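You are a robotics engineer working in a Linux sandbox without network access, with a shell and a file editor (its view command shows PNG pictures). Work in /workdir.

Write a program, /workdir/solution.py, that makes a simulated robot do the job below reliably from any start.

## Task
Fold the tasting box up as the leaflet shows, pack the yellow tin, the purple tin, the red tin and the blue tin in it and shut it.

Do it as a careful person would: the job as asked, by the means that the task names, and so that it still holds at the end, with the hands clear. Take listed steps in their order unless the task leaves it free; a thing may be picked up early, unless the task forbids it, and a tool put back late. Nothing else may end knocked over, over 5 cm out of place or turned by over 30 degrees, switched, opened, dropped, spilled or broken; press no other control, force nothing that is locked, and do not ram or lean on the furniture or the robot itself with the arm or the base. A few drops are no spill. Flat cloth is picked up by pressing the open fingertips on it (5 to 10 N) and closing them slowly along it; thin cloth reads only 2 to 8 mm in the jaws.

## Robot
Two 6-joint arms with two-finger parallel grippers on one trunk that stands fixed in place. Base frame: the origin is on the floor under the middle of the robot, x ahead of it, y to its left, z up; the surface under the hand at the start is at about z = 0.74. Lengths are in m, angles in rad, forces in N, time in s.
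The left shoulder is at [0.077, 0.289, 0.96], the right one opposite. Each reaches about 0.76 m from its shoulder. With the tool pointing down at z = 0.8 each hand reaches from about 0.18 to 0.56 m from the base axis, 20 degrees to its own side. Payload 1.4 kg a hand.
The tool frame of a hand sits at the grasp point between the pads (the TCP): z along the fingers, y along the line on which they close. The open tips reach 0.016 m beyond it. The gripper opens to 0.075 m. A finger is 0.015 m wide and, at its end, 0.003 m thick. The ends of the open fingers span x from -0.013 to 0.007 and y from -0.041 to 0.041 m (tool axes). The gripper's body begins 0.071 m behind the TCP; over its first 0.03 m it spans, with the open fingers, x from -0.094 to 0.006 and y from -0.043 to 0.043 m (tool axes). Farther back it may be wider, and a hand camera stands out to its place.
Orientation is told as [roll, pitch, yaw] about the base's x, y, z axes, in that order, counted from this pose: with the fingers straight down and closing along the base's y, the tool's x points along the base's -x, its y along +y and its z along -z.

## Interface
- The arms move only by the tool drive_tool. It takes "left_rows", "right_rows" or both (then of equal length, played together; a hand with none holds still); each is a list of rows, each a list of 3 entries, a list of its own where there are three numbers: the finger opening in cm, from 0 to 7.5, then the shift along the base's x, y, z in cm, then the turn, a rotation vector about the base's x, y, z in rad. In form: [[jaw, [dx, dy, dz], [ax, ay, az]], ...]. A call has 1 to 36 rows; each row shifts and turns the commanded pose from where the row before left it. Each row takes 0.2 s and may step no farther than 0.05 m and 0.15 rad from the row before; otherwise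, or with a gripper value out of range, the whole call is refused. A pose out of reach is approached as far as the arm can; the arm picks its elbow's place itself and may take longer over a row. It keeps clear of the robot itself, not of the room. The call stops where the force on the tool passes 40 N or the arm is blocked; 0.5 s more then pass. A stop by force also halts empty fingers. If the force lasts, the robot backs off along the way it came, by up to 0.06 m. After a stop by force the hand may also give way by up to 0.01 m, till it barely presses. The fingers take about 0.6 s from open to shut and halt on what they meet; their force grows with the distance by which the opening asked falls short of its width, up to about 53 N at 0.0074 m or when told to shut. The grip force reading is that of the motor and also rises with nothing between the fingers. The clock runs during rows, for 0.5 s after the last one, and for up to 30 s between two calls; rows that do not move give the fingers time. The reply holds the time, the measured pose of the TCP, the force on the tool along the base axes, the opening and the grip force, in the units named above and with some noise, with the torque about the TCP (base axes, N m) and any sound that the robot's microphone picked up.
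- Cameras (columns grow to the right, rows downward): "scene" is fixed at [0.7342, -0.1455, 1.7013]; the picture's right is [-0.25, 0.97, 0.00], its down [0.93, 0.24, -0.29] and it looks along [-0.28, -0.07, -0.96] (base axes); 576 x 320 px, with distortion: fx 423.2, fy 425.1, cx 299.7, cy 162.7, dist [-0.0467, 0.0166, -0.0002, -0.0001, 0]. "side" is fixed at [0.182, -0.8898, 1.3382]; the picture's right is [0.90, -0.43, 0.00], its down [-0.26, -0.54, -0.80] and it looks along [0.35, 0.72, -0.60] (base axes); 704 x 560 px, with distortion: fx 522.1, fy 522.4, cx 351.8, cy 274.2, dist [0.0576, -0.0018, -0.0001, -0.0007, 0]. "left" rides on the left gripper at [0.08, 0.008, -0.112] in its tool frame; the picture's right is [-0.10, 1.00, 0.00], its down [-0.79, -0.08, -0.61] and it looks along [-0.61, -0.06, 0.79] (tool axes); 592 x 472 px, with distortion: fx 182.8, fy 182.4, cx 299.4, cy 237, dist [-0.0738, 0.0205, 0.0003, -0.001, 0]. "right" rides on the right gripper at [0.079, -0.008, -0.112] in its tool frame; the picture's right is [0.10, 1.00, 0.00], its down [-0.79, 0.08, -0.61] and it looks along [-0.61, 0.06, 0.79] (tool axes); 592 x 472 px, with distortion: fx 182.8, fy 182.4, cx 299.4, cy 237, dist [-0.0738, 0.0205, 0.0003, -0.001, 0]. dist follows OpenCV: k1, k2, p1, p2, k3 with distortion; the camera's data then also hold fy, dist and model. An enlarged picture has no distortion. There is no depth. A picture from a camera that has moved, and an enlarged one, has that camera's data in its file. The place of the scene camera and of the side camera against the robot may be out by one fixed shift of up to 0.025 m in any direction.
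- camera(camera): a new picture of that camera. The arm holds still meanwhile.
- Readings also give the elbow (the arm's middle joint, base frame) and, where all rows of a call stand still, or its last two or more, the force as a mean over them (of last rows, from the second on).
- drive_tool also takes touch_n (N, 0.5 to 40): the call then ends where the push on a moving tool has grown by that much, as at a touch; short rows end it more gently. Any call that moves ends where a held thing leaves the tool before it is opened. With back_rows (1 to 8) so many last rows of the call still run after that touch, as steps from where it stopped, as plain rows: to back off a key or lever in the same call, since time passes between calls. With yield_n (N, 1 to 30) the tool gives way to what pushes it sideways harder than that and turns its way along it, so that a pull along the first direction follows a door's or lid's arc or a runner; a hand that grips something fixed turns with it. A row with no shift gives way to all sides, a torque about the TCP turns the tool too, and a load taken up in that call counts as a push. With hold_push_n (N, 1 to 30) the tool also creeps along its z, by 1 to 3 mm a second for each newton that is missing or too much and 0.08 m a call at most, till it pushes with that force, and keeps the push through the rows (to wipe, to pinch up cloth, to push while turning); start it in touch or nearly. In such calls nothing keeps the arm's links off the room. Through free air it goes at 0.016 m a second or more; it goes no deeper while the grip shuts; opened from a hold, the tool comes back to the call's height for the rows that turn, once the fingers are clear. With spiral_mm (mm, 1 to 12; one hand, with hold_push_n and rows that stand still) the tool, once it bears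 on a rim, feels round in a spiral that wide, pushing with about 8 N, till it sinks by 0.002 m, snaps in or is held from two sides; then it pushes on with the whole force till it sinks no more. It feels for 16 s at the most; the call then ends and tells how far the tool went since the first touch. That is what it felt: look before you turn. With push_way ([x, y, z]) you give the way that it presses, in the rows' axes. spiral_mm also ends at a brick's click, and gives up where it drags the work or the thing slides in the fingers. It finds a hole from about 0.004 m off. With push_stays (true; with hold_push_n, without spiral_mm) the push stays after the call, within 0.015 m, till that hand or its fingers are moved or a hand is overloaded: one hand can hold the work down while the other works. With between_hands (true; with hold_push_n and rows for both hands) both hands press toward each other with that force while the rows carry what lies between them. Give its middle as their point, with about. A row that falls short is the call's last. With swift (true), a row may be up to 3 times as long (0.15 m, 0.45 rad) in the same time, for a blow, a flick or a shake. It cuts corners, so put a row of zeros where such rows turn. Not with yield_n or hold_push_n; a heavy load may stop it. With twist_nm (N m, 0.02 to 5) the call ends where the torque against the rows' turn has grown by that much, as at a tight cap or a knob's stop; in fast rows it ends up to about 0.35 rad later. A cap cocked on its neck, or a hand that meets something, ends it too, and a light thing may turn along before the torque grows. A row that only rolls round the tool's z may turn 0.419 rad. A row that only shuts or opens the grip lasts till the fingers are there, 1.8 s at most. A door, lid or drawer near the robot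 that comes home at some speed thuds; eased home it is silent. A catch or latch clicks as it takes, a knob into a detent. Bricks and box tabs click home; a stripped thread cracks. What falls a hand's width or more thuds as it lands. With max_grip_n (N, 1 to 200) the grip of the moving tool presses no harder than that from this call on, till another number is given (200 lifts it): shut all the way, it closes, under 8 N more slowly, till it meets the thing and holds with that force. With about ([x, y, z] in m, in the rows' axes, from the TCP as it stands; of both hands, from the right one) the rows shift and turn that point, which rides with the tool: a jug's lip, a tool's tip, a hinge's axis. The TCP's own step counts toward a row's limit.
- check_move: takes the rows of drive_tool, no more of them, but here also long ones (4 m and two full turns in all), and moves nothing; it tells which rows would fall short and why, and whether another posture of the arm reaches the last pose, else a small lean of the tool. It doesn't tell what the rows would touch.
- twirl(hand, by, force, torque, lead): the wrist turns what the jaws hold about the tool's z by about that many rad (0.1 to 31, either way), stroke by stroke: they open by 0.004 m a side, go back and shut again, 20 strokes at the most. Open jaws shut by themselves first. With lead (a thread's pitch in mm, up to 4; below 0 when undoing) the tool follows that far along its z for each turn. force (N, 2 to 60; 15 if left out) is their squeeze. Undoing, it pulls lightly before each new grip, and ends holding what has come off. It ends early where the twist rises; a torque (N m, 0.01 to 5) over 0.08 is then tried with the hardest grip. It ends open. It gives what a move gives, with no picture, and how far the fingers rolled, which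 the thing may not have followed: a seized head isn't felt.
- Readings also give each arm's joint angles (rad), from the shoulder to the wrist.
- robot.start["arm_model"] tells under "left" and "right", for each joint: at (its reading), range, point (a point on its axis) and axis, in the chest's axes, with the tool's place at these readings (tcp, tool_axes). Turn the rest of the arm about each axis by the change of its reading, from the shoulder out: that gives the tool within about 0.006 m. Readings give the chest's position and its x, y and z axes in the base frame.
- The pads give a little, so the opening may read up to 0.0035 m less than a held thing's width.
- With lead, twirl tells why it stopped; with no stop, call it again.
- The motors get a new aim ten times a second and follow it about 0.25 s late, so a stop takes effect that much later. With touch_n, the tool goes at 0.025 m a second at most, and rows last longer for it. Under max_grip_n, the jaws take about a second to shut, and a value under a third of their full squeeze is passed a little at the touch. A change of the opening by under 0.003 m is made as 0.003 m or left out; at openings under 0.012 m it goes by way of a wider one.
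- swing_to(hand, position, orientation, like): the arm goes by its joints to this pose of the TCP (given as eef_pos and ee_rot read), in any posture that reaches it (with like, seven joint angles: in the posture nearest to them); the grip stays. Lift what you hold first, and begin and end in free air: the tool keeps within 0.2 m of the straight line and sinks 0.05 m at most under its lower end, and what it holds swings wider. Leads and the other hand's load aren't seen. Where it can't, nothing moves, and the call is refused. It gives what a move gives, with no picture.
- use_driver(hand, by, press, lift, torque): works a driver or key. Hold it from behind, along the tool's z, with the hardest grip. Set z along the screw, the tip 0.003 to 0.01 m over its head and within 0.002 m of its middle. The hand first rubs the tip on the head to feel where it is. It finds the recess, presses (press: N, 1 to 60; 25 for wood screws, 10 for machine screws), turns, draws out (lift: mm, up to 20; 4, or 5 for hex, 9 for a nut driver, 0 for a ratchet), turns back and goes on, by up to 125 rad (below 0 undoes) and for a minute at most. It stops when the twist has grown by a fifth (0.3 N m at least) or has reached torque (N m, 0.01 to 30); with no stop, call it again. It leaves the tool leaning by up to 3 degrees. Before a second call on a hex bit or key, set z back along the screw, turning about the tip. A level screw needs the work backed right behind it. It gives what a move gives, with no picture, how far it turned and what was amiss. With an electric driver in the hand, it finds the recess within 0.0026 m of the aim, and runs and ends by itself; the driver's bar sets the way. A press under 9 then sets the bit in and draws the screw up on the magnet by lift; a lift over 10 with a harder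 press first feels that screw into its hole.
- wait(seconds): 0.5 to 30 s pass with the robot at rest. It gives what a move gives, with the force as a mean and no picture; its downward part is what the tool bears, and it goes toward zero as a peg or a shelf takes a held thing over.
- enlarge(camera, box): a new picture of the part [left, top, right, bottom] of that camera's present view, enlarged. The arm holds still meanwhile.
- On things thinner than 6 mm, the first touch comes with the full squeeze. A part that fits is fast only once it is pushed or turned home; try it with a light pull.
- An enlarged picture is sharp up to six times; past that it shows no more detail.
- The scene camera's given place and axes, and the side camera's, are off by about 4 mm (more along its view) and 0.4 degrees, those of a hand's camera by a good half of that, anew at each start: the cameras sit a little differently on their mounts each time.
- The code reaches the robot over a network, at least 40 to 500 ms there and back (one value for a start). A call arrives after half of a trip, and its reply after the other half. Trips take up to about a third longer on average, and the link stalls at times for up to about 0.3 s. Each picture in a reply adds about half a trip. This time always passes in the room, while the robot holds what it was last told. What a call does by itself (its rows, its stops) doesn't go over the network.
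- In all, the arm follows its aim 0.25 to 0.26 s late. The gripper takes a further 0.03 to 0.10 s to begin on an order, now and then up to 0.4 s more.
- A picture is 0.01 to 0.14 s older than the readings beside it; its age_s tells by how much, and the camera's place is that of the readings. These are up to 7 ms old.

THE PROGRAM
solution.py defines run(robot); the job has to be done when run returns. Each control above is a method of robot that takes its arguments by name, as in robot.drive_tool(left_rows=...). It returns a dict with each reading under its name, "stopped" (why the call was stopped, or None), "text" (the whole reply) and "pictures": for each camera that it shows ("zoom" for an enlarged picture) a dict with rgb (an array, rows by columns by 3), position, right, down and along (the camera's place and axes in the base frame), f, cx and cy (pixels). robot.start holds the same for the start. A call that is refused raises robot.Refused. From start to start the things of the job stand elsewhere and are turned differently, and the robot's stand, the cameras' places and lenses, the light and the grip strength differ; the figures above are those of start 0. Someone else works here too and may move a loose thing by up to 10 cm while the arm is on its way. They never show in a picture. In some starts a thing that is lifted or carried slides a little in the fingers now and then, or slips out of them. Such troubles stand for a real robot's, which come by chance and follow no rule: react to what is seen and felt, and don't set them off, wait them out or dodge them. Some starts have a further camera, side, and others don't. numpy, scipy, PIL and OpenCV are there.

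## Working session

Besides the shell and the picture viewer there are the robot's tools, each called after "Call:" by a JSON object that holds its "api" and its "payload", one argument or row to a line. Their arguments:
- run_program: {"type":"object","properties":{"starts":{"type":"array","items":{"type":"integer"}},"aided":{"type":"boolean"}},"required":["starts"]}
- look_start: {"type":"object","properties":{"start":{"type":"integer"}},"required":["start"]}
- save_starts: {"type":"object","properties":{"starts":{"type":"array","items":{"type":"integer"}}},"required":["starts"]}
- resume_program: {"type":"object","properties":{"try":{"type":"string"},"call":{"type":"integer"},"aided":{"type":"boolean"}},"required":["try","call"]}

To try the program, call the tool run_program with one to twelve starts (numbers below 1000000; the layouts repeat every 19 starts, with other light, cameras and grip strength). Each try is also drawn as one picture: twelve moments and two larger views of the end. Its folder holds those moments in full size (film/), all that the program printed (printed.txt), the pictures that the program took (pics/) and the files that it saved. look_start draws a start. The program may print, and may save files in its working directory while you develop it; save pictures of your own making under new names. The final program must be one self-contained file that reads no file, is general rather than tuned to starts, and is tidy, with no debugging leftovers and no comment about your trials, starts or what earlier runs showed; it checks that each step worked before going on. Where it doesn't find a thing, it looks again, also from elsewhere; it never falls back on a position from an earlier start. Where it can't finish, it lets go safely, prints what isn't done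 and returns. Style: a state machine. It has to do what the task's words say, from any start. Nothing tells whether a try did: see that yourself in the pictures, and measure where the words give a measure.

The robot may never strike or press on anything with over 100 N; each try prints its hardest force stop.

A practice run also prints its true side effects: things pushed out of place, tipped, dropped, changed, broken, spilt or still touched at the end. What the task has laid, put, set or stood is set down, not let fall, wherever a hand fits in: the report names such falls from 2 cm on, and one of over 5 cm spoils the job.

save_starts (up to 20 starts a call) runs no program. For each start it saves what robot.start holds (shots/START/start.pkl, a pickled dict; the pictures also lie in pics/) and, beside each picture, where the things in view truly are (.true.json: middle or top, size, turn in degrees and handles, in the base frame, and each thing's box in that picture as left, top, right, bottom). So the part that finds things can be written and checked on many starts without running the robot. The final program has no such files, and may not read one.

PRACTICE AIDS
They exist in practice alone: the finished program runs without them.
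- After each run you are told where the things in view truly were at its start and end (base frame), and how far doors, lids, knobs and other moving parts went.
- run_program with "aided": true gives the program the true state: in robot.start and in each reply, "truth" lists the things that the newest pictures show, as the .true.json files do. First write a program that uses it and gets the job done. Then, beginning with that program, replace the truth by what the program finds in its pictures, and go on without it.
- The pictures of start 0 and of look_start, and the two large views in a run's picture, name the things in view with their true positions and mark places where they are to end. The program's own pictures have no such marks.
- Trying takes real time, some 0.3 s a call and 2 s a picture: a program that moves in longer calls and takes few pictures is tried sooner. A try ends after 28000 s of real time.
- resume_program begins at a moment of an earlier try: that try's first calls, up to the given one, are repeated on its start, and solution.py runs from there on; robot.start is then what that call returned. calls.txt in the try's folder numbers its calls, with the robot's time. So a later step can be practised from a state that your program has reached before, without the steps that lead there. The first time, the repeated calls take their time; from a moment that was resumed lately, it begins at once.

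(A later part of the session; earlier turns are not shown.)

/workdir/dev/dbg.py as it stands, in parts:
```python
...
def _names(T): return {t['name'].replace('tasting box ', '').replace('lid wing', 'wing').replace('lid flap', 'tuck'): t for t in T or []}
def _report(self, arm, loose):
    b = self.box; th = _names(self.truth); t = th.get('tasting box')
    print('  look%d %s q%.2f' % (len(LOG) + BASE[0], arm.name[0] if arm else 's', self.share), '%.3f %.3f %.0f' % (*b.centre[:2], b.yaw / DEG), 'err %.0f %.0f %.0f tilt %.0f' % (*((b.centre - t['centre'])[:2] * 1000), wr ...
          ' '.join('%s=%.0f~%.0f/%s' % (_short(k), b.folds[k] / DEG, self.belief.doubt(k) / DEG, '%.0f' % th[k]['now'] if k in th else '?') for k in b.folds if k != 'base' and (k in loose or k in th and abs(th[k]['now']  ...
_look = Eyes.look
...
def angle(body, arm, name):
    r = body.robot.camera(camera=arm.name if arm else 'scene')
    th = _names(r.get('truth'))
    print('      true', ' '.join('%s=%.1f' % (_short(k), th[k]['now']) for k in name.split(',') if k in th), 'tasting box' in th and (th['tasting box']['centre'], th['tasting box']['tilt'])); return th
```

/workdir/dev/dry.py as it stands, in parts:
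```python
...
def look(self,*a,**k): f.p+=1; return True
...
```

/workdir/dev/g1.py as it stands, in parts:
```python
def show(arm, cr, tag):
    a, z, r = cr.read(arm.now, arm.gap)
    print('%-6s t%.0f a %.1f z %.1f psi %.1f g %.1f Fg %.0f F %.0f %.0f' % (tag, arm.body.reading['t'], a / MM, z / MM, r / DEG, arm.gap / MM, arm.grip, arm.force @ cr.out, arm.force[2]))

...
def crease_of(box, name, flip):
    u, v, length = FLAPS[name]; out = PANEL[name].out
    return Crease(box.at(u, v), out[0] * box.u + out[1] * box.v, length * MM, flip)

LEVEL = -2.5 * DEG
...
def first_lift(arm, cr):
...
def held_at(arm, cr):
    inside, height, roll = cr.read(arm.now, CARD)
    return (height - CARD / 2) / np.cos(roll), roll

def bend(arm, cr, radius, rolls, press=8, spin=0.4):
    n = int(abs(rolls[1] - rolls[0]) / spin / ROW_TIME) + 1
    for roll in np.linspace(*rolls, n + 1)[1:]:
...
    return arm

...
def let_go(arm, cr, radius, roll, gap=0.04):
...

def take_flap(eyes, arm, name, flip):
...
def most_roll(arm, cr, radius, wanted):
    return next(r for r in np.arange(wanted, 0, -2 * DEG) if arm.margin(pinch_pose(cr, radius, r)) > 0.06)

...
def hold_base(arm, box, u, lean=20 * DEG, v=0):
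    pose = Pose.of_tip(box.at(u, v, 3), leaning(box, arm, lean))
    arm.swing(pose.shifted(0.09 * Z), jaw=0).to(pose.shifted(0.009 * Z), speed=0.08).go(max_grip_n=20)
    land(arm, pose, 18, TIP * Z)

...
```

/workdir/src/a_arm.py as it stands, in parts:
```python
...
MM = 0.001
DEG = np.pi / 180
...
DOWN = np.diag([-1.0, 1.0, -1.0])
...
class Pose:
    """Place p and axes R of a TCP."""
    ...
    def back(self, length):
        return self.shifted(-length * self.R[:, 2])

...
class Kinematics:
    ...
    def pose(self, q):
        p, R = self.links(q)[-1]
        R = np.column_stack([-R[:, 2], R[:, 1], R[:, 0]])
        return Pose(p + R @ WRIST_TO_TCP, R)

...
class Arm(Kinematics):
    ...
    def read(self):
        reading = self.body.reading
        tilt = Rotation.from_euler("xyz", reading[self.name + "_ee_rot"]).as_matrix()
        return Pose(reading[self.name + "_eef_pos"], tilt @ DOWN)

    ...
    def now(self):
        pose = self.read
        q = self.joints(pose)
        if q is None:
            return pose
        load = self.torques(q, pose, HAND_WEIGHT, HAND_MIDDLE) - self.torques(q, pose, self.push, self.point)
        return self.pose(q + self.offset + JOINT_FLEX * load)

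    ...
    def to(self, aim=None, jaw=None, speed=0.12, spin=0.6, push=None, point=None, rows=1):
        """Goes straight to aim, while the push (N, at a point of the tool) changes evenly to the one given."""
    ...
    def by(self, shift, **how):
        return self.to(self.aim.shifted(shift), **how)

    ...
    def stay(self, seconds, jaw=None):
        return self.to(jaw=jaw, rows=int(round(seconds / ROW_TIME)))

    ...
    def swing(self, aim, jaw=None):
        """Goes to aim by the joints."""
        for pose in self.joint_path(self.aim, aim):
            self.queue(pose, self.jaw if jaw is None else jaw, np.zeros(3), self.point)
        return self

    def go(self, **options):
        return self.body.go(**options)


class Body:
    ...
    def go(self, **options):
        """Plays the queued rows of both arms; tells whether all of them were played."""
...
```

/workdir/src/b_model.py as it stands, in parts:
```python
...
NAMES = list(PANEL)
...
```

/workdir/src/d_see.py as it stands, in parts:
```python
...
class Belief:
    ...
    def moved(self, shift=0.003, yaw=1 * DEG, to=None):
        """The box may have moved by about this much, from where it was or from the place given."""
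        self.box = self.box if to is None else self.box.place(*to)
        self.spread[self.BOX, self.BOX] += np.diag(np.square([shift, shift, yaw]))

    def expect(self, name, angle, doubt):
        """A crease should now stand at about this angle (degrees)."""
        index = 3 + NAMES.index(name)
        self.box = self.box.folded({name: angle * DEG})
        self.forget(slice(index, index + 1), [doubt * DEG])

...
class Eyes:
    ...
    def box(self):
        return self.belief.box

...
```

```bash
cd /workdir && cat dev/g1.py dev/g2.py dev/dbg.py dev/main.py dev/b.sh
```

```text
def show(arm, cr, tag):
    a, z, r = cr.read(arm.now, arm.gap)
    print('%-6s t%.0f a %.1f z %.1f psi %.1f g %.1f Fg %.0f F %.0f %.0f' % (tag, arm.body.reading['t'], a / MM, z / MM, r / DEG, arm.gap / MM, arm.grip, arm.force @ cr.out, arm.force[2]))

FLAPS = {'right side': (0, 81.5, 50), 'left side': (0, -81.5, 50), 'inner wall': (134, 10, 52.5), 'tuck': (-284.5, 0, 42.8),
         'right wing': (-222, 77.5, 41.5), 'left wing': (-222, -77.5, 41.5)}
def crease_of(box, name, flip):
    u, v, length = FLAPS[name]; out = PANEL[name].out
    return Crease(box.at(u, v), out[0] * box.u + out[1] * box.v, length * MM, flip)

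LEVEL = -2.5 * DEG
def land(arm, pose, press, point):
    for attempt in range(3):
        if arm.to(pose, speed=0.016).to(push=-press * Z, point=point).go():
            return
    raise Trouble('cannot press')

def meet_edge(arm, cr, inside, reach, gap, press):
    """Sets the hand down astride the flap and closes till the outer pad is on its edge; corrects the crease by the touch."""
    level = -np.arcsin(CARD / gap) - 1 * DEG
    arm.to(cr.pose(inside, 0.011, level, gap), jaw=gap, speed=0.07).go(max_grip_n=200)
    miss = inside - cr.read(arm.now, gap)[0]
    land(arm, cr.pose(inside + miss / 2, CARD - MM, level, gap), press, cr.finger(gap, 0.55)); show(arm, cr, 'down')
    inside, height, _ = cr.read(arm.now, gap)
    cr.place = cr.place + (height - CARD) * Z
    gap = min(gap - 4 * MM, reach + inside + MM)
    while gap > reach - 12 * MM:
        arm.to(cr.pose(inside, CARD - MM / 2, level, gap), jaw=gap, point=cr.finger(gap, 0.6), rows=2).go(); show(arm, cr, 'close')
        if arm.grip > 3:
            return True
        gap -= 3.5 * MM
    return False

def first_lift(arm, cr):
    L = cr.length; start = min(19 * MM, OPEN - L - 6 * MM)
    if meet_edge(arm, cr, start, L, min(OPEN, L + start + 9 * MM), 24):
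        g = arm.gap; inside = cr.read(arm.now, g)[0]
        n = 18
        for t in np.arange(1, n + 1) / n:
            arm.to(cr.pose(inside - 2 * MM * t, CARD, LEVEL + t * (20 * DEG - LEVEL), g - t * 4 * MM), jaw=L - 10 * MM, spin=9, push=-24 * Z, point=cr.finger(g, min(1, 0.7 + 3 * t)))
        arm.stay(0.6).go(max_grip_n=15); show(arm, cr, 'roll')
    inside, _, roll = cr.read(arm.now, arm.gap)
    arm.to(cr.pose(inside + 4 * MM, CARD + 2 * MM, roll, OPEN), jaw=OPEN, push=0, rows=3).to(arm.eased(cr.pose(start, 0.06, LEVEL, OPEN))).go(max_grip_n=200)

def pinched(arm):
    return 1.4 * MM < arm.gap < 5 * MM and arm.grip > 5

def draw_up(arm, cr, rest, most=25 * DEG, press=13):
    reach = cr.length * np.cos(rest)
    if not meet_edge(arm, cr, 5 * MM, reach, min(OPEN, reach + 16 * MM), press):
        return False
    inside, _, roll = cr.read(arm.now, arm.gap)
    cr.place = cr.place + (arm.gap - inside - reach) * cr.out
    depth, gap = max(5 * MM, cr.length * np.sin(rest) - 1.5 * MM), arm.jaw
    while gap > 0:
        gap = gap - 5 * MM if gap > 9 * MM else 0
        roll = min(most, roll + 6 * DEG) if gap < cr.length else roll
        pose, th = cr.hold(depth, max(CARD, gap + 2 * MM * (gap > 0)), roll)
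        arm.to(pose, jaw=gap, point=cr.finger(gap), rows=3).go()
        if arm.grip < 1.5 and gap > 0:
            show(arm, cr, 'lost'); return False
    show(arm, cr, 'drawn')
    if not pinched(arm):
        arm.stay(0.6).go(); show(arm, cr, 'drawn')
    return pinched(arm)

def held_at(arm, cr):
    inside, height, roll = cr.read(arm.now, CARD)
    return (height - CARD / 2) / np.cos(roll), roll

def bend(arm, cr, radius, rolls, press=8, spin=0.4):
    n = int(abs(rolls[1] - rolls[0]) / spin / ROW_TIME) + 1
    for roll in np.linspace(*rolls, n + 1)[1:]:
        arm.to(pinch_pose(cr, radius, roll), push=-press * Z, point=TIP * Z, spin=9, speed=0.2)
    return arm

def pinch_pose(cr, radius, roll):
    R = turn(roll * cr.axis) @ tool_axes(cr.flip * cr.out)
    return Pose.of_tip(cr.place + CARD / 2 * Z - radius * R[:, 2], R)

def let_go(arm, cr, radius, roll, gap=0.04):
    arm.to(pinch_pose(cr, radius, roll), jaw=gap, push=0, rows=3).rise(0.05).go(max_grip_n=200)

def take_flap(eyes, arm, name, flip):
    for attempt in range(5):
        cr = crease_of(eyes.box, name, flip)
        arm.swing(arm.eased(cr.pose(20 * MM, 0.07, LEVEL, OPEN)), jaw=OPEN).go(max_grip_n=200)
        eyes.look(arm)
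        cr = crease_of(eyes.box, name, flip); rest = eyes.box.folds[name] + (eyes.box.folds['wall top'] if name == 'inner wall' else 0)
        if rest < 5 * DEG:
            first_lift(arm, cr)
            eyes.belief.expect(name, 8, 5)
            if name == 'inner wall': eyes.belief.expect(name, 4, 5); eyes.belief.expect('wall top', 3, 1)
        elif draw_up(arm, cr, rest):
            return cr
        else:
            arm.to(jaw=OPEN, push=0, rows=3).by(0.05 * Z).go()
            eyes.belief.expect(name, rest / DEG + 15, 20)
        eyes.belief.moved()
    raise Trouble(name)

def begin(body, eyes):
    body.left.swing(Pose([0.28, 0.28, 0.92], DOWN)); body.right.swing(Pose([0.33, -0.15, 0.93], DOWN)).go()
    eyes.belief.forget(Belief.BOX, [0.02, 0.02, 0.1])
    eyes.look(None, 0.24, 64 * DEG); eyes.look(body.right)

def most_roll(arm, cr, radius, wanted):
    return next(r for r in np.arange(wanted, 0, -2 * DEG) if arm.margin(pinch_pose(cr, radius, r)) > 0.06)

WORK = (0.35, -0.085, 88 * DEG)
def side(body, eyes, name, s, drag):
    R = body.right
    cr = take_flap(eyes, R, name, s); radius, roll = held_at(R, cr)
    if drag:
        bend(R, cr, radius, (roll, 0), 3).go(max_grip_n=35)
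        eyes.belief.moved(0.005, 3 * DEG, WORK); cr = crease_of(eyes.box, name, s); roll = 0
        R.to(pinch_pose(cr, radius, 0), push=0, speed=0.06, spin=0.25).go(); show(R, cr, 'drag')
    top = most_roll(R, cr, radius, 50 * DEG)
    bend(R, cr, radius, (roll, top), 14).stay(5).go(max_grip_n=20); show(R, cr, 'over'); angle(body, R, name)
    bend(R, cr, radius, (top, -3 * DEG), 3, 0.6); let_go(R, cr, radius, -3 * DEG)
    eyes.belief.moved(0.008, 3 * DEG); eyes.belief.expect(name, 82, 10)
    for e in ('front', 'back'): eyes.belief.expect(name.replace('side', e + ' ear'), -4, 3)
    R.swing(crease_of(eyes.box, name, s).pose(80 * MM, 0.10, 0, 0.04)).go(); eyes.look(R)

def side1(body, eyes): side(body, eyes, 'right side', 1, True)
def side2(body, eyes): side(body, eyes, 'left side', -1, False)

def leaning(box, arm, lean, back=0.0):
    """closing along u, the hand leaning toward its own end of the box"""
    return turn(back * box.u) @ tool_axes(box.u, -np.cos(lean) * Z - np.sin(lean) * arm.side * box.u)

def ear_pose(box, name, angle, flip, lean):
    """The pose of a hand that holds an ear at this angle by its top edge; it leans toward the ear's end by lean."""
    panel = PANEL[name]; up = PANEL[panel.parent].out
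    F, t = box.folded({name: angle}).frames()[name]
    tip = panel.crease + (0.031 - 0.018 * np.tan(lean)) * panel.out + 0.005 * up
    return Pose.of_tip(F @ tip + t, F @ tool_axes(flip * Z, -up - np.tan(lean) * panel.out))

def hold_base(arm, box, u, lean=20 * DEG, v=0):
    pose = Pose.of_tip(box.at(u, v, 3), leaning(box, arm, lean))
    arm.swing(pose.shifted(0.09 * Z), jaw=0).to(pose.shifted(0.009 * Z), speed=0.08).go(max_grip_n=20)
    land(arm, pose, 18, TIP * Z)

def ears(body, eyes, end):
    pusher, holder = (body.right, body.left) if end == 'back' else (body.left, body.right)
    box = eyes.box
    if holder is body.left:
        pusher.swing(Pose.of_tip(box.at(-130, 0, 120), leaning(box, pusher, 10 * DEG)), jaw=0).go()
        holder.swing(Pose.of_tip(box.at(110, 0, 110), leaning(box, holder, 15 * DEG)), jaw=OPEN).go(max_grip_n=200); eyes.look(holder)
    else:
        pusher.to(push=0).to(pusher.aim.back(0.09)).swing(Pose.of_tip(box.at(130, 0, 120), leaning(box, pusher, 10 * DEG))).go()
    hold_base(holder, eyes.box, 55 * holder.side, 35 * DEG)
    for hand in ('left', 'right'):
        name = '%s %s ear' % (hand, end); top = 132 * DEG
        def path(first, flip, leans, count=8):
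            box = eyes.box.folded({hand + ' side': min(84 * DEG, eyes.box.folds[hand + ' side'] + 3 * DEG)})
            return [ear_pose(box, name, a, flip, leans) for a in np.linspace(first, top, count)]
        ways = [(f * DEG, flip, l * DEG) for f in (0, 15, 30, 40) for l in (0, 12, -12, 24) for flip in (1, -1)]
        rooms = [min(1, pusher.room([path(*way)[0].back(0.045)] + path(*way), 0.02)) - abs(way[0]) / 2 for way in ways]
        way = ways[np.argmax(rooms)]; print(name, way[0] / DEG, way[1], way[2] / DEG, max(rooms))
        def start():
            return Pose.of_tip(ear_pose(eyes.box, name, eyes.box.folds[name] + way[0] / 4, *way[1:]).tip, path(*way)[0].R)
        pusher.swing(start().back(0.045), jaw=0.035).go(max_grip_n=200); eyes.look(pusher)
        pusher.to(start().back(0.045)).to(start(), speed=0.06).go()
        poses = path(*way, 22)
        pusher.to(poses[0], jaw=0, rows=5).go(max_grip_n=25); print('   pinch', pusher.gap, pusher.grip, pusher.force)
        for pose in poses[1:]:
            pusher.to(pose)
        pusher.stay(3).go(); print('   top', pusher.gap, pusher.force, (pusher.now.tip - pusher.aim.tip) * 1000)
        angle(body, pusher, name + ',%s side' % hand)
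        for a in np.linspace(top, 82 * DEG, 7)[1:]:
            pusher.to(ear_pose(eyes.box, name, a, *way[1:]), spin=0.7)
        pusher.stay(0.4, jaw=0.03).to(pusher.aim.back(0.06)).go(max_grip_n=200)
        eyes.belief.expect(name, 78, 10); eyes.belief.expect(hand + ' side', eyes.box.folds[hand + ' side'] / DEG, 4); eyes.look(holder)
def ears1(body, eyes): ears(body, eyes, 'back')
def ears2(body, eyes): ears(body, eyes, 'front')

def say(body, tag, arm):
    extra = [l for l in body.reading['text'].split('\n') if 'sound' in l or 'click' in l or 'heard' in l]
    print('%-7s t%.0f g %.1f Fg %.0f' % (tag, body.reading['t'], arm.gap / MM, arm.grip), 'F', np.round(arm.force), 'off', np.round((arm.now.tip - arm.aim.tip) * 1000), *extra)

def prefold(body, eyes):
    L, R = body.arms
    L.swing(Pose([0.26, 0.26, 0.92], DOWN), jaw=0); R.to(push=0).to(R.aim.back(0.05)).by(0.05 * Z).go()
    name = 'inner wall'
    cr = take_flap(eyes, R, name, 1); radius, roll = held_at(R, cr)
    top = most_roll(R, cr, radius, 48 * DEG)
    bend(R, cr, radius, (roll, top), 8).stay(5).go(max_grip_n=20); show(R, cr, 'over'); angle(body, R, 'inner wall,wall top,front wall')
    bend(R, cr, radius, (top, 0), 2, 0.6); let_go(R, cr, radius, 0, 0.05)
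    eyes.belief.moved(0.008, 3 * DEG); eyes.belief.expect(name, 37, 10); eyes.belief.expect('wall top', 37, 3)
    hold_base(R, eyes.box, -45, 35 * DEG)

def astride(box, inner, outer):
    """The pose and opening with the fingertips at these two places (u, z in mm) across the front wall."""
    a, b = box.at(inner[0], 0, inner[1]), box.at(outer[0], 0, outer[1])
    return Pose.of_tip((a + b) / 2, tool_axes(b - a, np.cross(b - a, -box.v))), np.linalg.norm(b - a)

def raise_front(body, eyes):
    L, R = body.arms
    axes = leaning(eyes.box, L, 55 * DEG)
    L.swing(Pose.of_tip(eyes.box.at(175, 0, 60), axes), jaw=0).go(max_grip_n=20); eyes.look(L); box = eyes.box
    R.to(push=-25 * Z)
    L.to(Pose.of_tip(box.at(160, 0, 12), axes), speed=0.08).go()
    land(L, Pose.of_tip(box.at(152, 0, 2), axes), 3, TIP * Z); say(body, 'down', L)
    L.to(Pose.of_tip(box.at(116, 0, 2.5), axes), push=-2 * Z - 2 * box.u, speed=0.03).go(); say(body, 'wedge', L); angle(body, L, 'inner wall,wall top,front wall')
    for a in np.arange(15, 91, 7.5) * DEG:
        n = np.cos(a) * Z - np.sin(a) * box.u
        L.to(Pose.of_tip(box.at(81.5 + 36 * np.cos(a) + 3 * np.sin(a), 0, 1.5 + 36 * np.sin(a) - 3 * np.cos(a)), axes), push=n * (2 + 3 * a), speed=0.03)
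    R.to(push=-25 * Z + 3 * box.u, rows=12); body.go(); say(body, 'up', L); angle(body, L, 'inner wall,wall top,front wall')
    L.insist(-box.u, 11); L.stay(4).go(); say(body, 'up', L); angle(body, L, 'inner wall,wall top,front wall,left front ear,right front ear,left side,right side')
    R.to(push=-25 * Z, rows=4)
    L.to(Pose.of_tip(box.at(150, 0, 40), axes), push=0, speed=0.06).go()
    eyes.belief.moved(); eyes.belief.expect('front wall', 52, 10); eyes.look(L)

def roll_front(body, eyes):
    L, R = body.arms; box = eyes.box
    pose, gap = astride(box, (108, 100), (148, 42)); L.to(pose, jaw=gap).go(max_grip_n=200)
    R.to(push=-25 * Z + 3 * box.u, rows=5)
    pose, gap = astride(box, (52, 86), (85, 38)); L.to(pose, jaw=gap, push=-5 * box.u, speed=0.04).go(); say(body, 'push', L); angle(body, L, 'inner wall,wall top,front wall')
    for inner, outer, push in [((52, 66), (84, 38), (5, 2)), ((48, 52), (84, 38), (5, 5)), ((49, 40), (83.5, 35), (3, 6)), ((54, 29), (83.5, 29), (1, 6)), ((61, 20), (83, 20), (0, 4))]:
        pose, gap = astride(box, inner, outer); L.to(pose, jaw=gap, push=-push[0] * box.u - push[1] * Z, speed=0.03, spin=0.35).go(); say(body, 'roll', L); angle(body, L, 'inner wall,wall top,front wall')
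    R.to(push=-20 * Z)
    pose, gap = astride(box, (73, 15), (83, 15)); L.to(pose, jaw=0, push=0, rows=8).go(max_grip_n=35); say(body, 'shut', L); angle(body, L, 'inner wall,wall top,front wall')
    L.stay(0.6, jaw=0.03).go(max_grip_n=200); say(body, 'open', L)
    L.to(L.aim.back(0.05)).to(Pose.of_tip(box.at(130, 0, 110), leaning(box, L, 15 * DEG))).go()
    for n in ('front wall', 'wall top', 'inner wall', 'left side', 'right side', 'left front ear', 'right front ear'): eyes.belief.expect(n, 90, 3)
    eyes.look(L)


# ---- development helpers
import pickle
np.set_printoptions(precision=3, suppress=True, linewidth=170)
_go = Body.go
def _loud_go(self, **o):
    ok = _go(self, **o)
    if not ok:
        print('STOP t%.0f' % self.reading['t'], self.reading['stopped'], [l[:200] for l in self.reading['text'].split('\n') if not l.startswith(('left_', 'right_', 't:', 'chest', 'left joints', 'right joints'))])
    return ok
Body.go = _loud_go
_queue = Arm.queue
_warned = [0, np.zeros(3)]
def _loud_queue(self, aim, jaw, push, point):
    _queue(self, aim, jaw, push, point)
    o = self.body.other(self); A = self.balls(aim, max(jaw, min(self.gap, 0.02)))
    g = (self.margin(aim), gap_to_trunk(A), gap_between(A, o.balls(o.aim, o.jaw)))
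    if (g[0] < 0.0 or g[1] < 0.025 or g[2] < 0.012) and _warned[0] < 12 and np.linalg.norm(aim.tip - _warned[1]) > 0.01:
        _warned[0] += 1; _warned[1] = aim.tip; print('!!', self.name, aim.tip, np.array(g), self.joints(aim))
Arm.queue = _loud_queue
LOG = []
def truth(body, cam='scene', tag='', zoom=None, say=True):
    if zoom is not None:
        p = body.robot.start['pictures'].get(cam) or body.robot.camera(camera=cam)['pictures'][cam]
        q = np.array(zoom[0]) - p['position']; z = q @ p['along']; H, W = p['rgb'].shape[:2]
        x, y = p['cx'] + p['f'] * (q @ p['right']) / z, p['cy'] + p['f'] * (q @ p['down']) / z; w = p['f'] * zoom[1] / z
        r = body.robot.enlarge(camera=cam, box=[int(max(0, x - w * W / H)), int(max(0, y - w)), int(min(W, x + w * W / H)), int(min(H, y + w))])
    else:
        r = body.robot.camera(camera=cam)
    th = {t['name'].replace('tasting box ', ''): t for t in r['truth']}
    b = th.get('tasting box')
    if say: print('  TRUE', tag, 't%.0f' % body.reading['t'], b and (b['centre'], b['yaw'] - 90, b['tilt']), ' '.join('%s=%.0f' % (''.join(w[0] for w in k.split()), t['now']) for k, t in th.items() if 'now' in t and abs(t['now']) > 0.5))
    LOG.append(dict(tag=tag, cam=cam, reply=r, reading={k: v for k, v in body.reading.items() if k != 'pictures'}, push=[a.push for a in body.arms])); pickle.dump(LOG, open('log.pkl', 'wb'))
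    return th, r['truth']
def true_box(things):
    t = [t for t in things if t['name'] == 'tasting box'][0]
    return Box(t['centre'][0], t['centre'][1], (t['yaw'] - 90) * DEG)
def _short(k): return ''.join(w[0] for w in k.split())
def _pack(b): return dict(errors=b.errors.copy(), spread=b.spread.copy(), box=(*b.box.centre[:2], b.box.yaw, dict(b.box.folds)))
def _unpack(d):
    b = Belief(); b.errors, b.spread, b.box = d['errors'], d['spread'], Box(*d['box']); return b
def _picture(self, camera):
    r = self.body.robot.camera(camera=camera); self.truth = r.get('truth')
    LOG.append(0)
    pickle.dump(dict(cam=camera, reply=r, reading={k: v for k, v in self.body.reading.items() if k not in ('pictures', 'truth')}, push=[(a.push, a.point) for a in self.body.arms],
                     belief=_pack(self.belief), mounts=dict(self.mounts), greys=dict(self.greys)), open('look%03d.pkl' % (len(LOG) + BASE[0]), 'wb'))
    return r['pictures'][camera]
Eyes.picture = _picture
BASE = [0]
def _names(T): return {t['name'].replace('tasting box ', '').replace('lid wing', 'wing').replace('lid flap', 'tuck'): t for t in T or []}
def _report(self, arm, loose):
    b = self.box; th = _names(self.truth); t = th.get('tasting box')
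    print('  look%d %s q%.2f' % (len(LOG) + BASE[0], arm.name[0] if arm else 's', self.share), '%.3f %.3f %.0f' % (*b.centre[:2], b.yaw / DEG), 'err %.0f %.0f %.0f tilt %.0f' % (*((b.centre - t['centre'])[:2] * 1000), wrap(b.yaw - (t['yaw'] - 90) * DEG) / DEG, t['tilt']) if t else '',
          ' '.join('%s=%.0f~%.0f/%s' % (_short(k), b.folds[k] / DEG, self.belief.doubt(k) / DEG, '%.0f' % th[k]['now'] if k in th else '?') for k in b.folds if k != 'base' and (k in loose or k in th and abs(th[k]['now'] - b.folds[k] / DEG) > 4)))
_look = Eyes.look
def _loud_look(self, arm=None, *a, **k):
    loose = [n for n in NAMES if self.belief.doubt(n) > 4 * DEG]
    ok = _look(self, arm, *a, **k); _report(self, arm, loose)
    return ok
Eyes.look = _loud_look
def save(name, body, eyes, **extra):
    d = dict(belief=_pack(eyes.belief), mounts=eyes.mounts, greys=eyes.greys, n=len(LOG) + BASE[0],
             arms=[(a.aim.p, a.aim.R, a.command.p, a.command.R, a.jaw, a.push, a.point, a.offset) for a in body.arms], reading={k: v for k, v in body.reading.items() if k not in ('pictures', 'truth')}, extra=extra)
    pickle.dump(d, open('save_%s.pkl' % name, 'wb')); print('SAVED', name, 't%.1f' % body.reading['t'])
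def load(blob, body, eyes):
    import base64
    d = pickle.loads(base64.b64decode(blob)); BASE[0] = d['n']; body.reading = d['reading']
    eyes.belief, eyes.mounts, eyes.greys = _unpack(d['belief']), d['mounts'], d['greys']
    for a, (p, R, cp, cR, a.jaw, a.push, a.point, a.offset) in zip(body.arms, d['arms']): a.aim, a.command = Pose(p, R), Pose(cp, cR)
    return d['extra']
def angle(body, arm, name):
    r = body.robot.camera(camera=arm.name if arm else 'scene')
    th = _names(r.get('truth'))
    print('      true', ' '.join('%s=%.1f' % (_short(k), th[k]['now']) for k in name.split(',') if k in th), 'tasting box' in th and (th['tasting box']['centre'], th['tasting box']['tilt'])); return th

RESUME = None
def run(robot):
    body = Body(robot); eyes = Eyes(body); todo = [globals()[n] for n in STEPS]
    if RESUME:
        load(RESUME[1], body, eyes); todo = todo[STEPS.index(RESUME[0]) + 1:]
    for step in todo:
        step(body, eyes); save(step.__name__, body, eyes)
#!/bin/bash
# b.sh "files" "steps" [RUN STEP]
cd /workdir; dev/mk.sh $1 dev/main.py; echo "STEPS='$2'.split()" >> solution.py
if [ -n "$3" ]; then python3 dev/res.py $3 $4; python3 dev/dry.py; fi
```

```bash
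cd /workdir && cat runs/034*/printed.txt | cut -c1-190 | head -150; ls runs/034*; ls dev
```

```text
  look1 s q1.00 0.390 -0.072 70 err -8 -1 -0 tilt 0 
  look2 r q0.96 0.393 -0.073 70 err -5 -2 -0 tilt 0 
SAVED begin t2.7
  look3 r q0.94 0.393 -0.071 70 err -5 -0 -0 tilt 0 
down   t11 a 17.3 z 2.2 psi -2.0 g 74.5 Fg 0 F -1 24
close  t12 a 15.8 z 2.8 psi -2.1 g 69.4 Fg 4 F 1 23
roll   t17 a 16.2 z 3.2 psi 18.6 g 65.3 Fg 10 F 2 22
  look4 r q0.93 0.391 -0.071 70 err -5 -1 -0 tilt 0 rs=9~2/9
down   t24 a 2.2 z 1.9 psi -2.4 g 64.8 Fg 0 F -2 12
close  t25 a -0.8 z 2.7 psi -2.7 g 53.2 Fg 2 F 1 13
close  t26 a -1.3 z 2.9 psi -2.6 g 50.5 Fg 8 F 1 12
STOP t29 stopped in row 2 (right hand): the held thing left the tool; the commanded pose is now the measured one ['stopped in row 2 (right hand): the held thing left the tool; the commanded 
lost   t31 a -12.3 z 7.2 psi 15.2 g 34.3 Fg 0 F 1 0
  look5 r q0.96 0.399 -0.076 68 err -5 1 -1 tilt 0 rs=10~3/8
down   t38 a 3.7 z 2.1 psi -2.4 g 65.3 Fg 0 F -2 15
close  t40 a 0.8 z 2.7 psi -2.6 g 54.8 Fg 2 F -0 15
close  t41 a -0.4 z 2.8 psi -2.5 g 52.1 Fg 8 F 2 16
drawn  t56 a 23.4 z 41.5 psi 24.2 g 1.9 Fg 54 F 0 14
drag   t60 a 16.0 z 46.6 psi -2.7 g 1.9 Fg 34 F -3 3
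over   t68 a 55.8 z 28.9 psi 34.2 g 3.5 Fg 22 F -5 16
      true rs=138.0 ([0.379, -0.082, 0.741], 0)
  look6 r q0.96 0.355 -0.086 88 err -4 -1 -0 tilt 0 rs=80~1/80
SAVED side1 t73.8
  look7 r q0.85 0.356 -0.085 88 err -3 -0 -0 tilt 0 
down   t81 a 17.0 z 0.7 psi -2.6 g 74.2 Fg 0 F -8 24
close  t82 a 13.6 z 2.8 psi -2.3 g 69.1 Fg 5 F -1 25
roll   t87 a 12.2 z 4.2 psi 18.7 g 62.4 Fg 12 F -1 26
  look8 r q0.89 0.359 -0.084 88 err -3 1 -0 tilt 0 ls=8~2/8
down   t94 a 3.3 z 0.8 psi -3.3 g 65.1 Fg 0 F -1 14
close  t96 a -3.3 z 2.1 psi -2.3 g 54.0 Fg 0 F 3 15
close  t97 a -3.5 z 2.2 psi -2.8 g 50.2 Fg 0 F 1 13
close  t98 a -3.4 z 2.1 psi -2.8 g 47.5 Fg 1 F 2 15
close  t99 a -5.5 z 2.7 psi -2.3 g 45.1 Fg 9 F 3 15
lost   t107 a -11.8 z 5.5 psi 22.1 g 18.6 Fg 0 F 4 8
  look9 r q0.95 0.333 -0.094 93 err -4 -1 -0 tilt 0 ls=8~2/10
down   t116 a 3.1 z 0.9 psi -3.4 g 65.1 Fg 0 F -0 13
close  t117 a -2.9 z 1.7 psi -2.7 g 54.3 Fg 0 F 1 14
close  t118 a -3.2 z 1.8 psi -3.1 g 50.2 Fg 0 F 2 15
close  t119 a -3.2 z 2.0 psi -2.7 g 47.5 Fg 1 F 2 14
close  t120 a -4.8 z 2.2 psi -2.5 g 45.4 Fg 10 F 2 14
drawn  t133 a 19.6 z 36.9 psi 24.5 g 2.7 Fg 12 F -1 13
over   t140 a 32.1 z 25.9 psi 50.2 g 2.4 Fg 22 F -3 18
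      true ls=142.2 ([0.339, -0.093, 0.741], 0)
  look10 r q0.89 0.340 -0.093 93 err -4 1 0 tilt 0 ls=84~1/82
SAVED side2 t145.6
  look11 l q0.93 0.339 -0.092 94 err -5 2 1 tilt 0 
left back ear 0.0 1 0.0 1.0
  look12 r q0.81 0.343 -0.100 93 err -1 -4 -0 tilt 0 ls=84~1/78
   pinch 0.0024 27.2 [ 0.  -0.2  1.8]
   top 0.0024 [0.2 1.8 0.9] [-3.651  3.878 -1.7  ]
      true lbe=132.0 ls=82.6 ([0.344, -0.096, 0.741], 0)
  look13 l q0.80 0.340 -0.095 93 err -4 1 0 tilt 0 lbe=67~4/75
right back ear 0.0 1 0.0 1.0
  look14 r q0.90 0.340 -0.094 93 err -4 2 0 tilt 0 lbe=74~1/?
   pinch 0.0024 26.3 [-2.7 -1.2  1.4]
   top 0.0024 [ 0.9 -1.1  0.2] [-1.654  0.468 -5.047]
      true rbe=131.0 rs=83.2 ([0.344, -0.096, 0.742], 0)
  look15 l q0.88 0.339 -0.095 93 err -5 1 0 tilt 0 rbe=73~1/74
SAVED ears1 t204.2
left front ear 0.0 -1 12.0 1.0
  look16 l q0.88 0.343 -0.092 93 err -10 3 -0 tilt 0 ls=83~1/92
   pinch 0.0038 26.2 [-1.7  1.1  0.3]
   top 0.0027 [-0.8  2.8  1. ] [ 4.644 -2.638  3.18 ]
      true lfe=133.5 ls=91.7 ([0.359, -0.091, 0.744], 2)
  look17 r q0.61 0.347 -0.091 92 err -14 0 2 tilt 1 lfe=100~1/90
right front ear 29.999999999999996 -1 12.0 0.6761240182063981
  look18 l q0.92 0.352 -0.091 90 err -9 -1 0 tilt 1 
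   pinch 0.0092 1.1 [-0.6  2.2  3.5]
   top 0.0024 [-0.5  0.1  0.7] [ 2.174 -3.501  4.201]
      true rfe=131.8 rs=82.5 ([0.361, -0.091, 0.742], 0)
  look19 r q0.87 0.354 -0.089 91 err -7 2 -0 tilt 1 rfe=73~1/75 lfe=99~1/90
SAVED ears2 t257.1
  look20 r q0.84 0.354 -0.088 91 err -7 3 -0 tilt 0 ls=90~1/83 lfe=99~1/76
down   t267 a 13.6 z 1.7 psi -2.1 g 74.5 Fg 0 F -5 24
close  t268 a 9.7 z 2.8 psi -2.1 g 67.8 Fg 3 F 1 25
close  t269 a 8.2 z 3.1 psi -2.2 g 65.3 Fg 8 F 1 25
roll   t274 a 9.0 z 2.0 psi 18.5 g 62.6 Fg 9 F 0 26
  look21 r q0.82 0.354 -0.085 91 err -7 3 -0 tilt 0 iw=-1~2/-0 ls=89~1/83 lfe=99~1/76
down   t282 a 15.0 z 0.7 psi -2.4 g 74.0 Fg 0 F -4 24
close  t283 a 11.9 z 2.9 psi -2.4 g 69.4 Fg 2 F 1 25
close  t284 a 12.1 z 2.8 psi -2.5 g 67.8 Fg 12 F 2 25
roll   t289 a 12.5 z 1.8 psi 18.7 g 64.5 Fg 10 F 0 26
  look22 r q0.83 0.353 -0.083 91 err -8 2 -0 tilt 0 iw=-1~2/-0 ls=89~1/83 lfe=99~1/76
down   t297 a 13.0 z 0.9 psi -2.7 g 74.0 Fg 0 F -8 24
close  t298 a 10.8 z 2.0 psi -2.4 g 68.0 Fg 6 F 1 26
roll   t303 a 12.1 z 1.4 psi 18.1 g 64.3 Fg 11 F 0 25
  look23 r q0.83 0.353 -0.080 91 err -8 2 -0 tilt 0 iw=-2~2/-0 ls=89~1/83 lfe=99~1/76
down   t310 a 14.4 z 0.9 psi -2.2 g 74.5 Fg 0 F -5 25
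close  t312 a 11.6 z 2.8 psi -2.3 g 69.4 Fg 5 F -3 24
roll   t317 a 13.4 z 1.6 psi 18.2 g 65.1 Fg 10 F 1 25
  look24 r q0.83 0.354 -0.078 90 err -7 1 0 tilt 0 iw=-1~2/-0 ls=89~1/82 lfe=99~1/76
down   t324 a 13.4 z 1.0 psi -2.2 g 74.8 Fg 0 F 3 25
close  t326 a 9.7 z 2.7 psi -2.4 g 67.2 Fg 2 F -0 25
close  t327 a 10.2 z 2.4 psi -2.4 g 65.6 Fg 13 F -2 25
roll   t332 a 11.5 z 1.4 psi 18.3 g 64.0 Fg 11 F 0 25
Traceback (most recent call last):
  File "solution.py", line 1170, in run
    step(body, eyes); save(step.__name__, body, eyes)
    ~~~~^^^^^^^^^^^^
  File "solution.py", line 1121, in prefold
    cr = take_flap(eyes, R, name, 1); radius, roll = held_at(R, cr)
  File "solution.py", line 1035, in take_flap
    raise Trouble(name)
<run_path>.Trouble: inner wall
calls.txt
film
film.png
look001.pkl
look002.pkl
look003.pkl
look004.pkl
look005.pkl
look006.pkl
look007.pkl
look008.pkl
look009.pkl
look010.pkl
look011.pkl
look012.pkl
look013.pkl
look014.pkl
look015.pkl
look016.pkl
look017.pkl
look018.pkl
look019.pkl
look020.pkl
look021.pkl
look022.pkl
look023.pkl
look024.pkl
pics
printed.txt
save_begin.pkl
save_ears1.pkl
save_ears2.pkl
save_side1.pkl
save_side2.pkl
solution.py
b.sh
dbg.py
dry.py
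e1.py
e2.py
e3.py
e4.py
e5.py
e6.py
e7.py
e8.py
e9.py
f1.py
f2.py
f3.py
f4.py
feas1.py
feas2.py
fitcol.py
fitk.py
g1.py
g2.py
geo.py
kerr.pkl
kin0.py
last.sh
lay.png
lay.py
lib0.py
looks.py
m.png
main.py
mk.sh
mont.py
ov.py
ov1.png
ov2.png
ov2.py
ov3.png
rect.png
rect.py
rect_raw.png
res.py
show.sh
top.py
v1.py
v2.py
v3.py
v4.py
v5.py
v6.py
v7.py
vlib.py
```

View /workdir/start0/pics/000_scene.png

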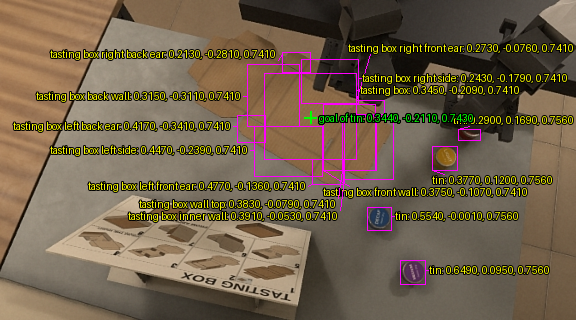

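```bash
cd /workdir && ls runs/034*/film runs/034*/pics | head -80; cat dev/res.py dev/dry.py dev/mk.sh dev/looks.py; cat start0/pics/000_scene.true.json 2>/dev/null | head -50; ls shots | head -30
```

```text
runs/034_start7/film:
00_0s.png
01_17s.png
02_39s.png
03_55s.png
04_81s.png
05_98s.png
06_125s.png
07_151s.png
08_200s.png
09_236s.png
10_298s.png
11_334s.png

runs/034_start7/pics:
000_left.json
000_left.png
000_right.json
000_right.png
000_scene.json
000_scene.png
000_side.json
000_side.png
002_scene.json
002_scene.png
003_right.json
003_right.png
005_right.json
005_right.png
014_right.json
014_right.png
027_right.json
027_right.png
051_right.json
051_right.png
055_right.json
055_right.png
057_right.json
057_right.png
066_right.json
066_right.png
084_right.json
084_right.png
103_right.json
103_right.png
107_right.json
107_right.png
111_left.json
111_left.png
116_right.json
116_right.png
121_right.json
121_right.png
123_left.json
123_left.png
126_right.json
126_right.png
131_right.json
131_right.png
133_left.json
133_left.png
139_left.json
139_left.png
144_left.json
144_left.png
147_right.json
147_right.png
149_left.json
149_left.png
154_left.json
154_left.png
156_right.json
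156_right.png
159_right.json
159_right.png
168_right.json
168_right.png
177_right.json
177_right.png
185_right.json
# res.py RUN NAME: appends the saved state to solution.py and tells the call number to resume from
import sys,glob,pickle,base64,re
d=glob.glob(f'/workdir/runs/{sys.argv[1]}*')[0]; raw=open(f'{d}/save_{sys.argv[2]}.pkl','rb').read()
open('/workdir/solution.py','a').write(f'\nRESUME=({sys.argv[2]!r},{base64.b64encode(raw)!r})\n')
t=pickle.loads(raw)['reading']['t']; L=open(d+'/calls.txt').read().split('\n'); print(d,t)
for i,l in enumerate(L):
    m=re.findall(r'\d+\.\d+',l)
    if m and -0.3<float(m[0])-t<2.5: print(l[:100])
# runs the resumed solution without contact or vision: tells of poses out of reach and near collisions
import sys, pickle, numpy as np, runpy, io, contextlib, base64
from scipy.spatial.transform import Rotation as Ro
import os; os.makedirs('/tmp/dry',exist_ok=True); os.chdir('/tmp/dry')
g={}; exec(open('/workdir/solution.py').read(),g)
class Fake:
    class Refused(Exception): pass
    def __init__(s):
        s.start=pickle.loads(base64.b64decode(g['RESUME'][1]))['reading']; s.s=dict(s.start); s.n=0; s.p=0
    def drive_tool(s,left_rows=None,right_rows=None,**k):
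        s.s=dict(s.s); s.n+=1; n=0
        for h,rows in(('left',left_rows),('right',right_rows)):
            if not rows: continue
            assert len(rows)<=36
            for j,d,a in rows: assert 0<=j<=7.5 and np.linalg.norm(d)<=5 and np.linalg.norm(a)<=0.15,(j,d,a)
            arm=getattr(B[0],h); q=arm.joints(arm.aim); P=arm.pose(q-arm.offset-g['JOINT_FLEX']*(arm.torques(q,arm.aim,g['HAND_WEIGHT'],g['HAND_MIDDLE'])-arm.torques(q,arm.aim,arm.push,arm.point)))
            s.s[h+'_eef_pos']=P.p.tolist(); s.s[h+'_ee_rot']=Ro.from_matrix(P.R@g['DOWN']).as_euler('xyz').tolist(); s.s[h+'_finger_gap']=max(j/100,0.003); s.s[h+'_grip_force']=10; n=len(rows)
        s.s['t']+=0.2*n+0.5; s.s['text']=''
        return s.s
    def camera(s,camera): s.p+=1; return s.s
    def wait(s,seconds): return s.s
B=[]; _i=g['Body'].__init__
def init(self,r): B.append(self); _i(self,r)
g['Body'].__init__=init
def look(self,*a,**k): f.p+=1; return True
g['Eyes'].look=look
f=Fake(); o=io.StringIO()
try:
    with contextlib.redirect_stdout(o): g['run'](f)
finally:
    L=[l for l in o.getvalue().split('\n') if not l.startswith(('close','down','roll','drawn','   lag','      true'))]; print('\n'.join(L[:30])); print('dry: calls',f.n,'pics',f.p,'t',round(f.s['t']))
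#!/bin/bash
cd /workdir; cat src/a_arm.py src/b_model.py src/c_box.py src/d_see.py dev/dbg.py "$@" > solution.py
# looks.py RUN cols width n n n: replays logged looks (suffix t: with the true folds)
import sys, json, glob, pickle, time
src=''.join(open('/workdir/'+f).read() for f in('src/a_arm.py','src/b_model.py','src/c_box.py','src/d_see.py','dev/dbg.py'))
exec(src); exec(open('/workdir/dev/vlib.py').read().split('\n',2)[2])
def restore(path):
    e=pickle.load(open(path,'rb')); body=Body(Stub(e['reading'])); eyes=Eyes(body)
    eyes.belief,eyes.mounts,eyes.greys=_unpack(e['belief']),e['mounts'],e['greys']; eyes.truth=e['reply'].get('truth')
    for a,(f,p) in zip(body.arms,e['push']): a.push,a.point=f,p; a.correct(eyes.belief.offset(a))
    eyes.picture=lambda cam:e['reply']['pictures'][cam]
    return e,body,eyes,getattr(body,e['cam'],None)
def true_folds(e): return {k:t['now']*DEG for k,t in _names(e['reply'].get('truth',[])).items() if 'now' in t}
if __name__=='__main__':
    d=glob.glob(f'/workdir/runs/{sys.argv[1]}*')[0]; ims=[]
    for n in sys.argv[4:]:
        e,body,eyes,arm=restore(f'{d}/look{int(n.rstrip("tr")):03d}.pkl')
        if n.endswith('t'):
            for k,a in true_folds(e).items(): eyes.belief.expect(k,a/DEG,0.3)
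        t0=time.time(); eyes.look(arm); v=eyes.seen; print('   %.1f s'%(time.time()-t0))
        if n.endswith('r'): DEBUG.clear()
        v.rgb=v.rgb*min(1.6,150/np.median(v.rgb[...,0])); im=draw(v)[:760 if arm else 640]; cv2.putText(im,n,(10,40),0,1.2,(0,255,255),2); ims.append(im)
    tile(ims,int(sys.argv[2]),w=int(sys.argv[3]))
0
1
10
11
12
13
14
15
16
17
18
2
3
4
5
6
7
8
9
```

View /workdir/runs/034_start7/film.png

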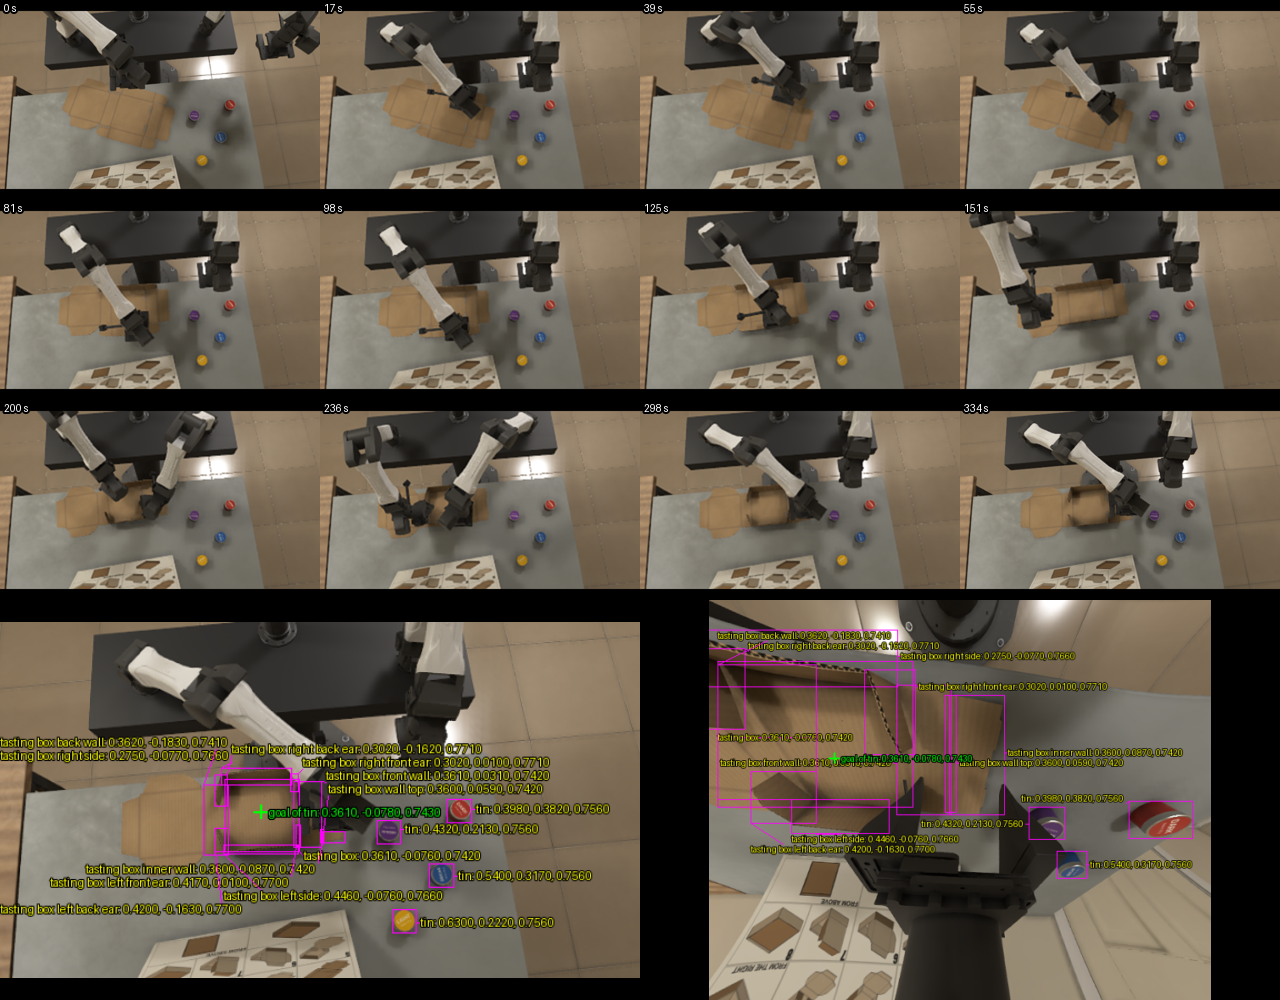

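```bash
cd /workdir && python3 - <<'E'
import re
s=open('dev/g1.py').read()
s=s.replace("def first_lift(arm, cr):","def first_lift(arm, cr, top=20 * DEG):")
s=s.replace("""        n = 18
""","""        n = int(top / DEG * 0.9)
""")
s=s.replace("LEVEL + t * (20 * DEG - LEVEL), g - t * 4 * MM), jaw=L - 10 * MM","LEVEL + t * (top - LEVEL), g - t * (4 * MM) * (top / (20 * DEG)) ** 2), jaw=L - 10 * MM")
s=s.replace("arm.stay(0.6).go(max_grip_n=15); show(arm, cr, 'roll')","arm.stay(1.6).go(max_grip_n=15); show(arm, cr, 'roll'); angle(arm.body, arm, 'inner wall,wall top,front wall,left side,right side')")
s=s.replace("""            first_lift(arm, cr)
            eyes.belief.expect(name, 8, 5)
            if name == 'inner wall': eyes.belief.expect(name, 4, 5); eyes.belief.expect('wall top', 3, 1)""","""            first_lift(arm, cr, 38 * DEG if name == 'inner wall' else 28 * DEG)
            eyes.belief.expect(name, 13, 5)
            if name == 'inner wall': eyes.belief.expect(name, 8, 5); eyes.belief.expect('wall top', 7, 1)""")
s=s.replace("for attempt in range(5):\n        cr = crease_of","for attempt in range(3):\n        cr = crease_of")
open('dev/g1.py','w').write(s)
s=open('dev/dbg.py').read()
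s=s.replace("""    ok = _look(self, arm, *a, **k); _report(self, arm, loose)
""","""    ok = _look(self, arm, *a, **k); _report(self, arm, loose)
    if FIX[0]:
        for n, t in _names(self.truth).items():
            if 'now' in t and n in NAMES and abs(t['now'] - self.box.folds[n] / DEG) > 4: self.belief.expect(n, t['now'], 1.5)
""").replace("BASE = [0]","BASE = [0]; FIX = [True]")
open('dev/dbg.py','w').write(s)
E
cat > dev/g2.py <<'E'

def say(body, tag, arm):
    extra = [l for l in body.reading['text'].split('\n') if 'sound' in l or 'click' in l or 'heard' in l]
    print('%-7s t%.0f g %.1f Fg %.0f' % (tag, body.reading['t'], arm.gap / MM, arm.grip), 'F', np.round(arm.force), 'off', np.round((arm.now.tip - arm.aim.tip) * 1000), *extra)

def prefold(body, eyes):
    L, R = body.arms
    L.swing(Pose([0.26, 0.26, 0.92], DOWN), jaw=0); R.to(push=0).to(R.aim.back(0.05)).by(0.05 * Z).go()
    name = 'inner wall'
    cr = take_flap(eyes, R, name, 1); radius, roll = held_at(R, cr)
    top = most_roll(R, cr, radius, 54 * DEG)
    bend(R, cr, radius, (roll, top), 8).stay(5).go(max_grip_n=20); show(R, cr, 'over'); angle(body, R, 'inner wall,wall top,front wall')
    bend(R, cr, radius, (top, 0), 2, 0.6); let_go(R, cr, radius, 0, 0.05)
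    eyes.belief.moved(0.008, 3 * DEG); eyes.belief.expect(name, 37, 10); eyes.belief.expect('wall top', 37, 3)
    R.swing(crease_of(eyes.box, name, 1).pose(80 * MM, 0.10, 0, 0.04)).go(); eyes.look(R)
    hold_base(R, eyes.box, -45, 35 * DEG)
E
dev/b.sh "dev/g1.py dev/g2.py" "begin side1 side2 ears1 ears2 prefold" 034 ears2
```

```text
/workdir/runs/034_start7 257.1
124 257.1 s drive_tool
125 257.3 s camera
over   t302 a 33.0 z 23.6 psi 54.0 g 3.0 Fg 10 F -2 28
SAVED prefold t311.5

dry: calls 28 pics 5 t 312
```

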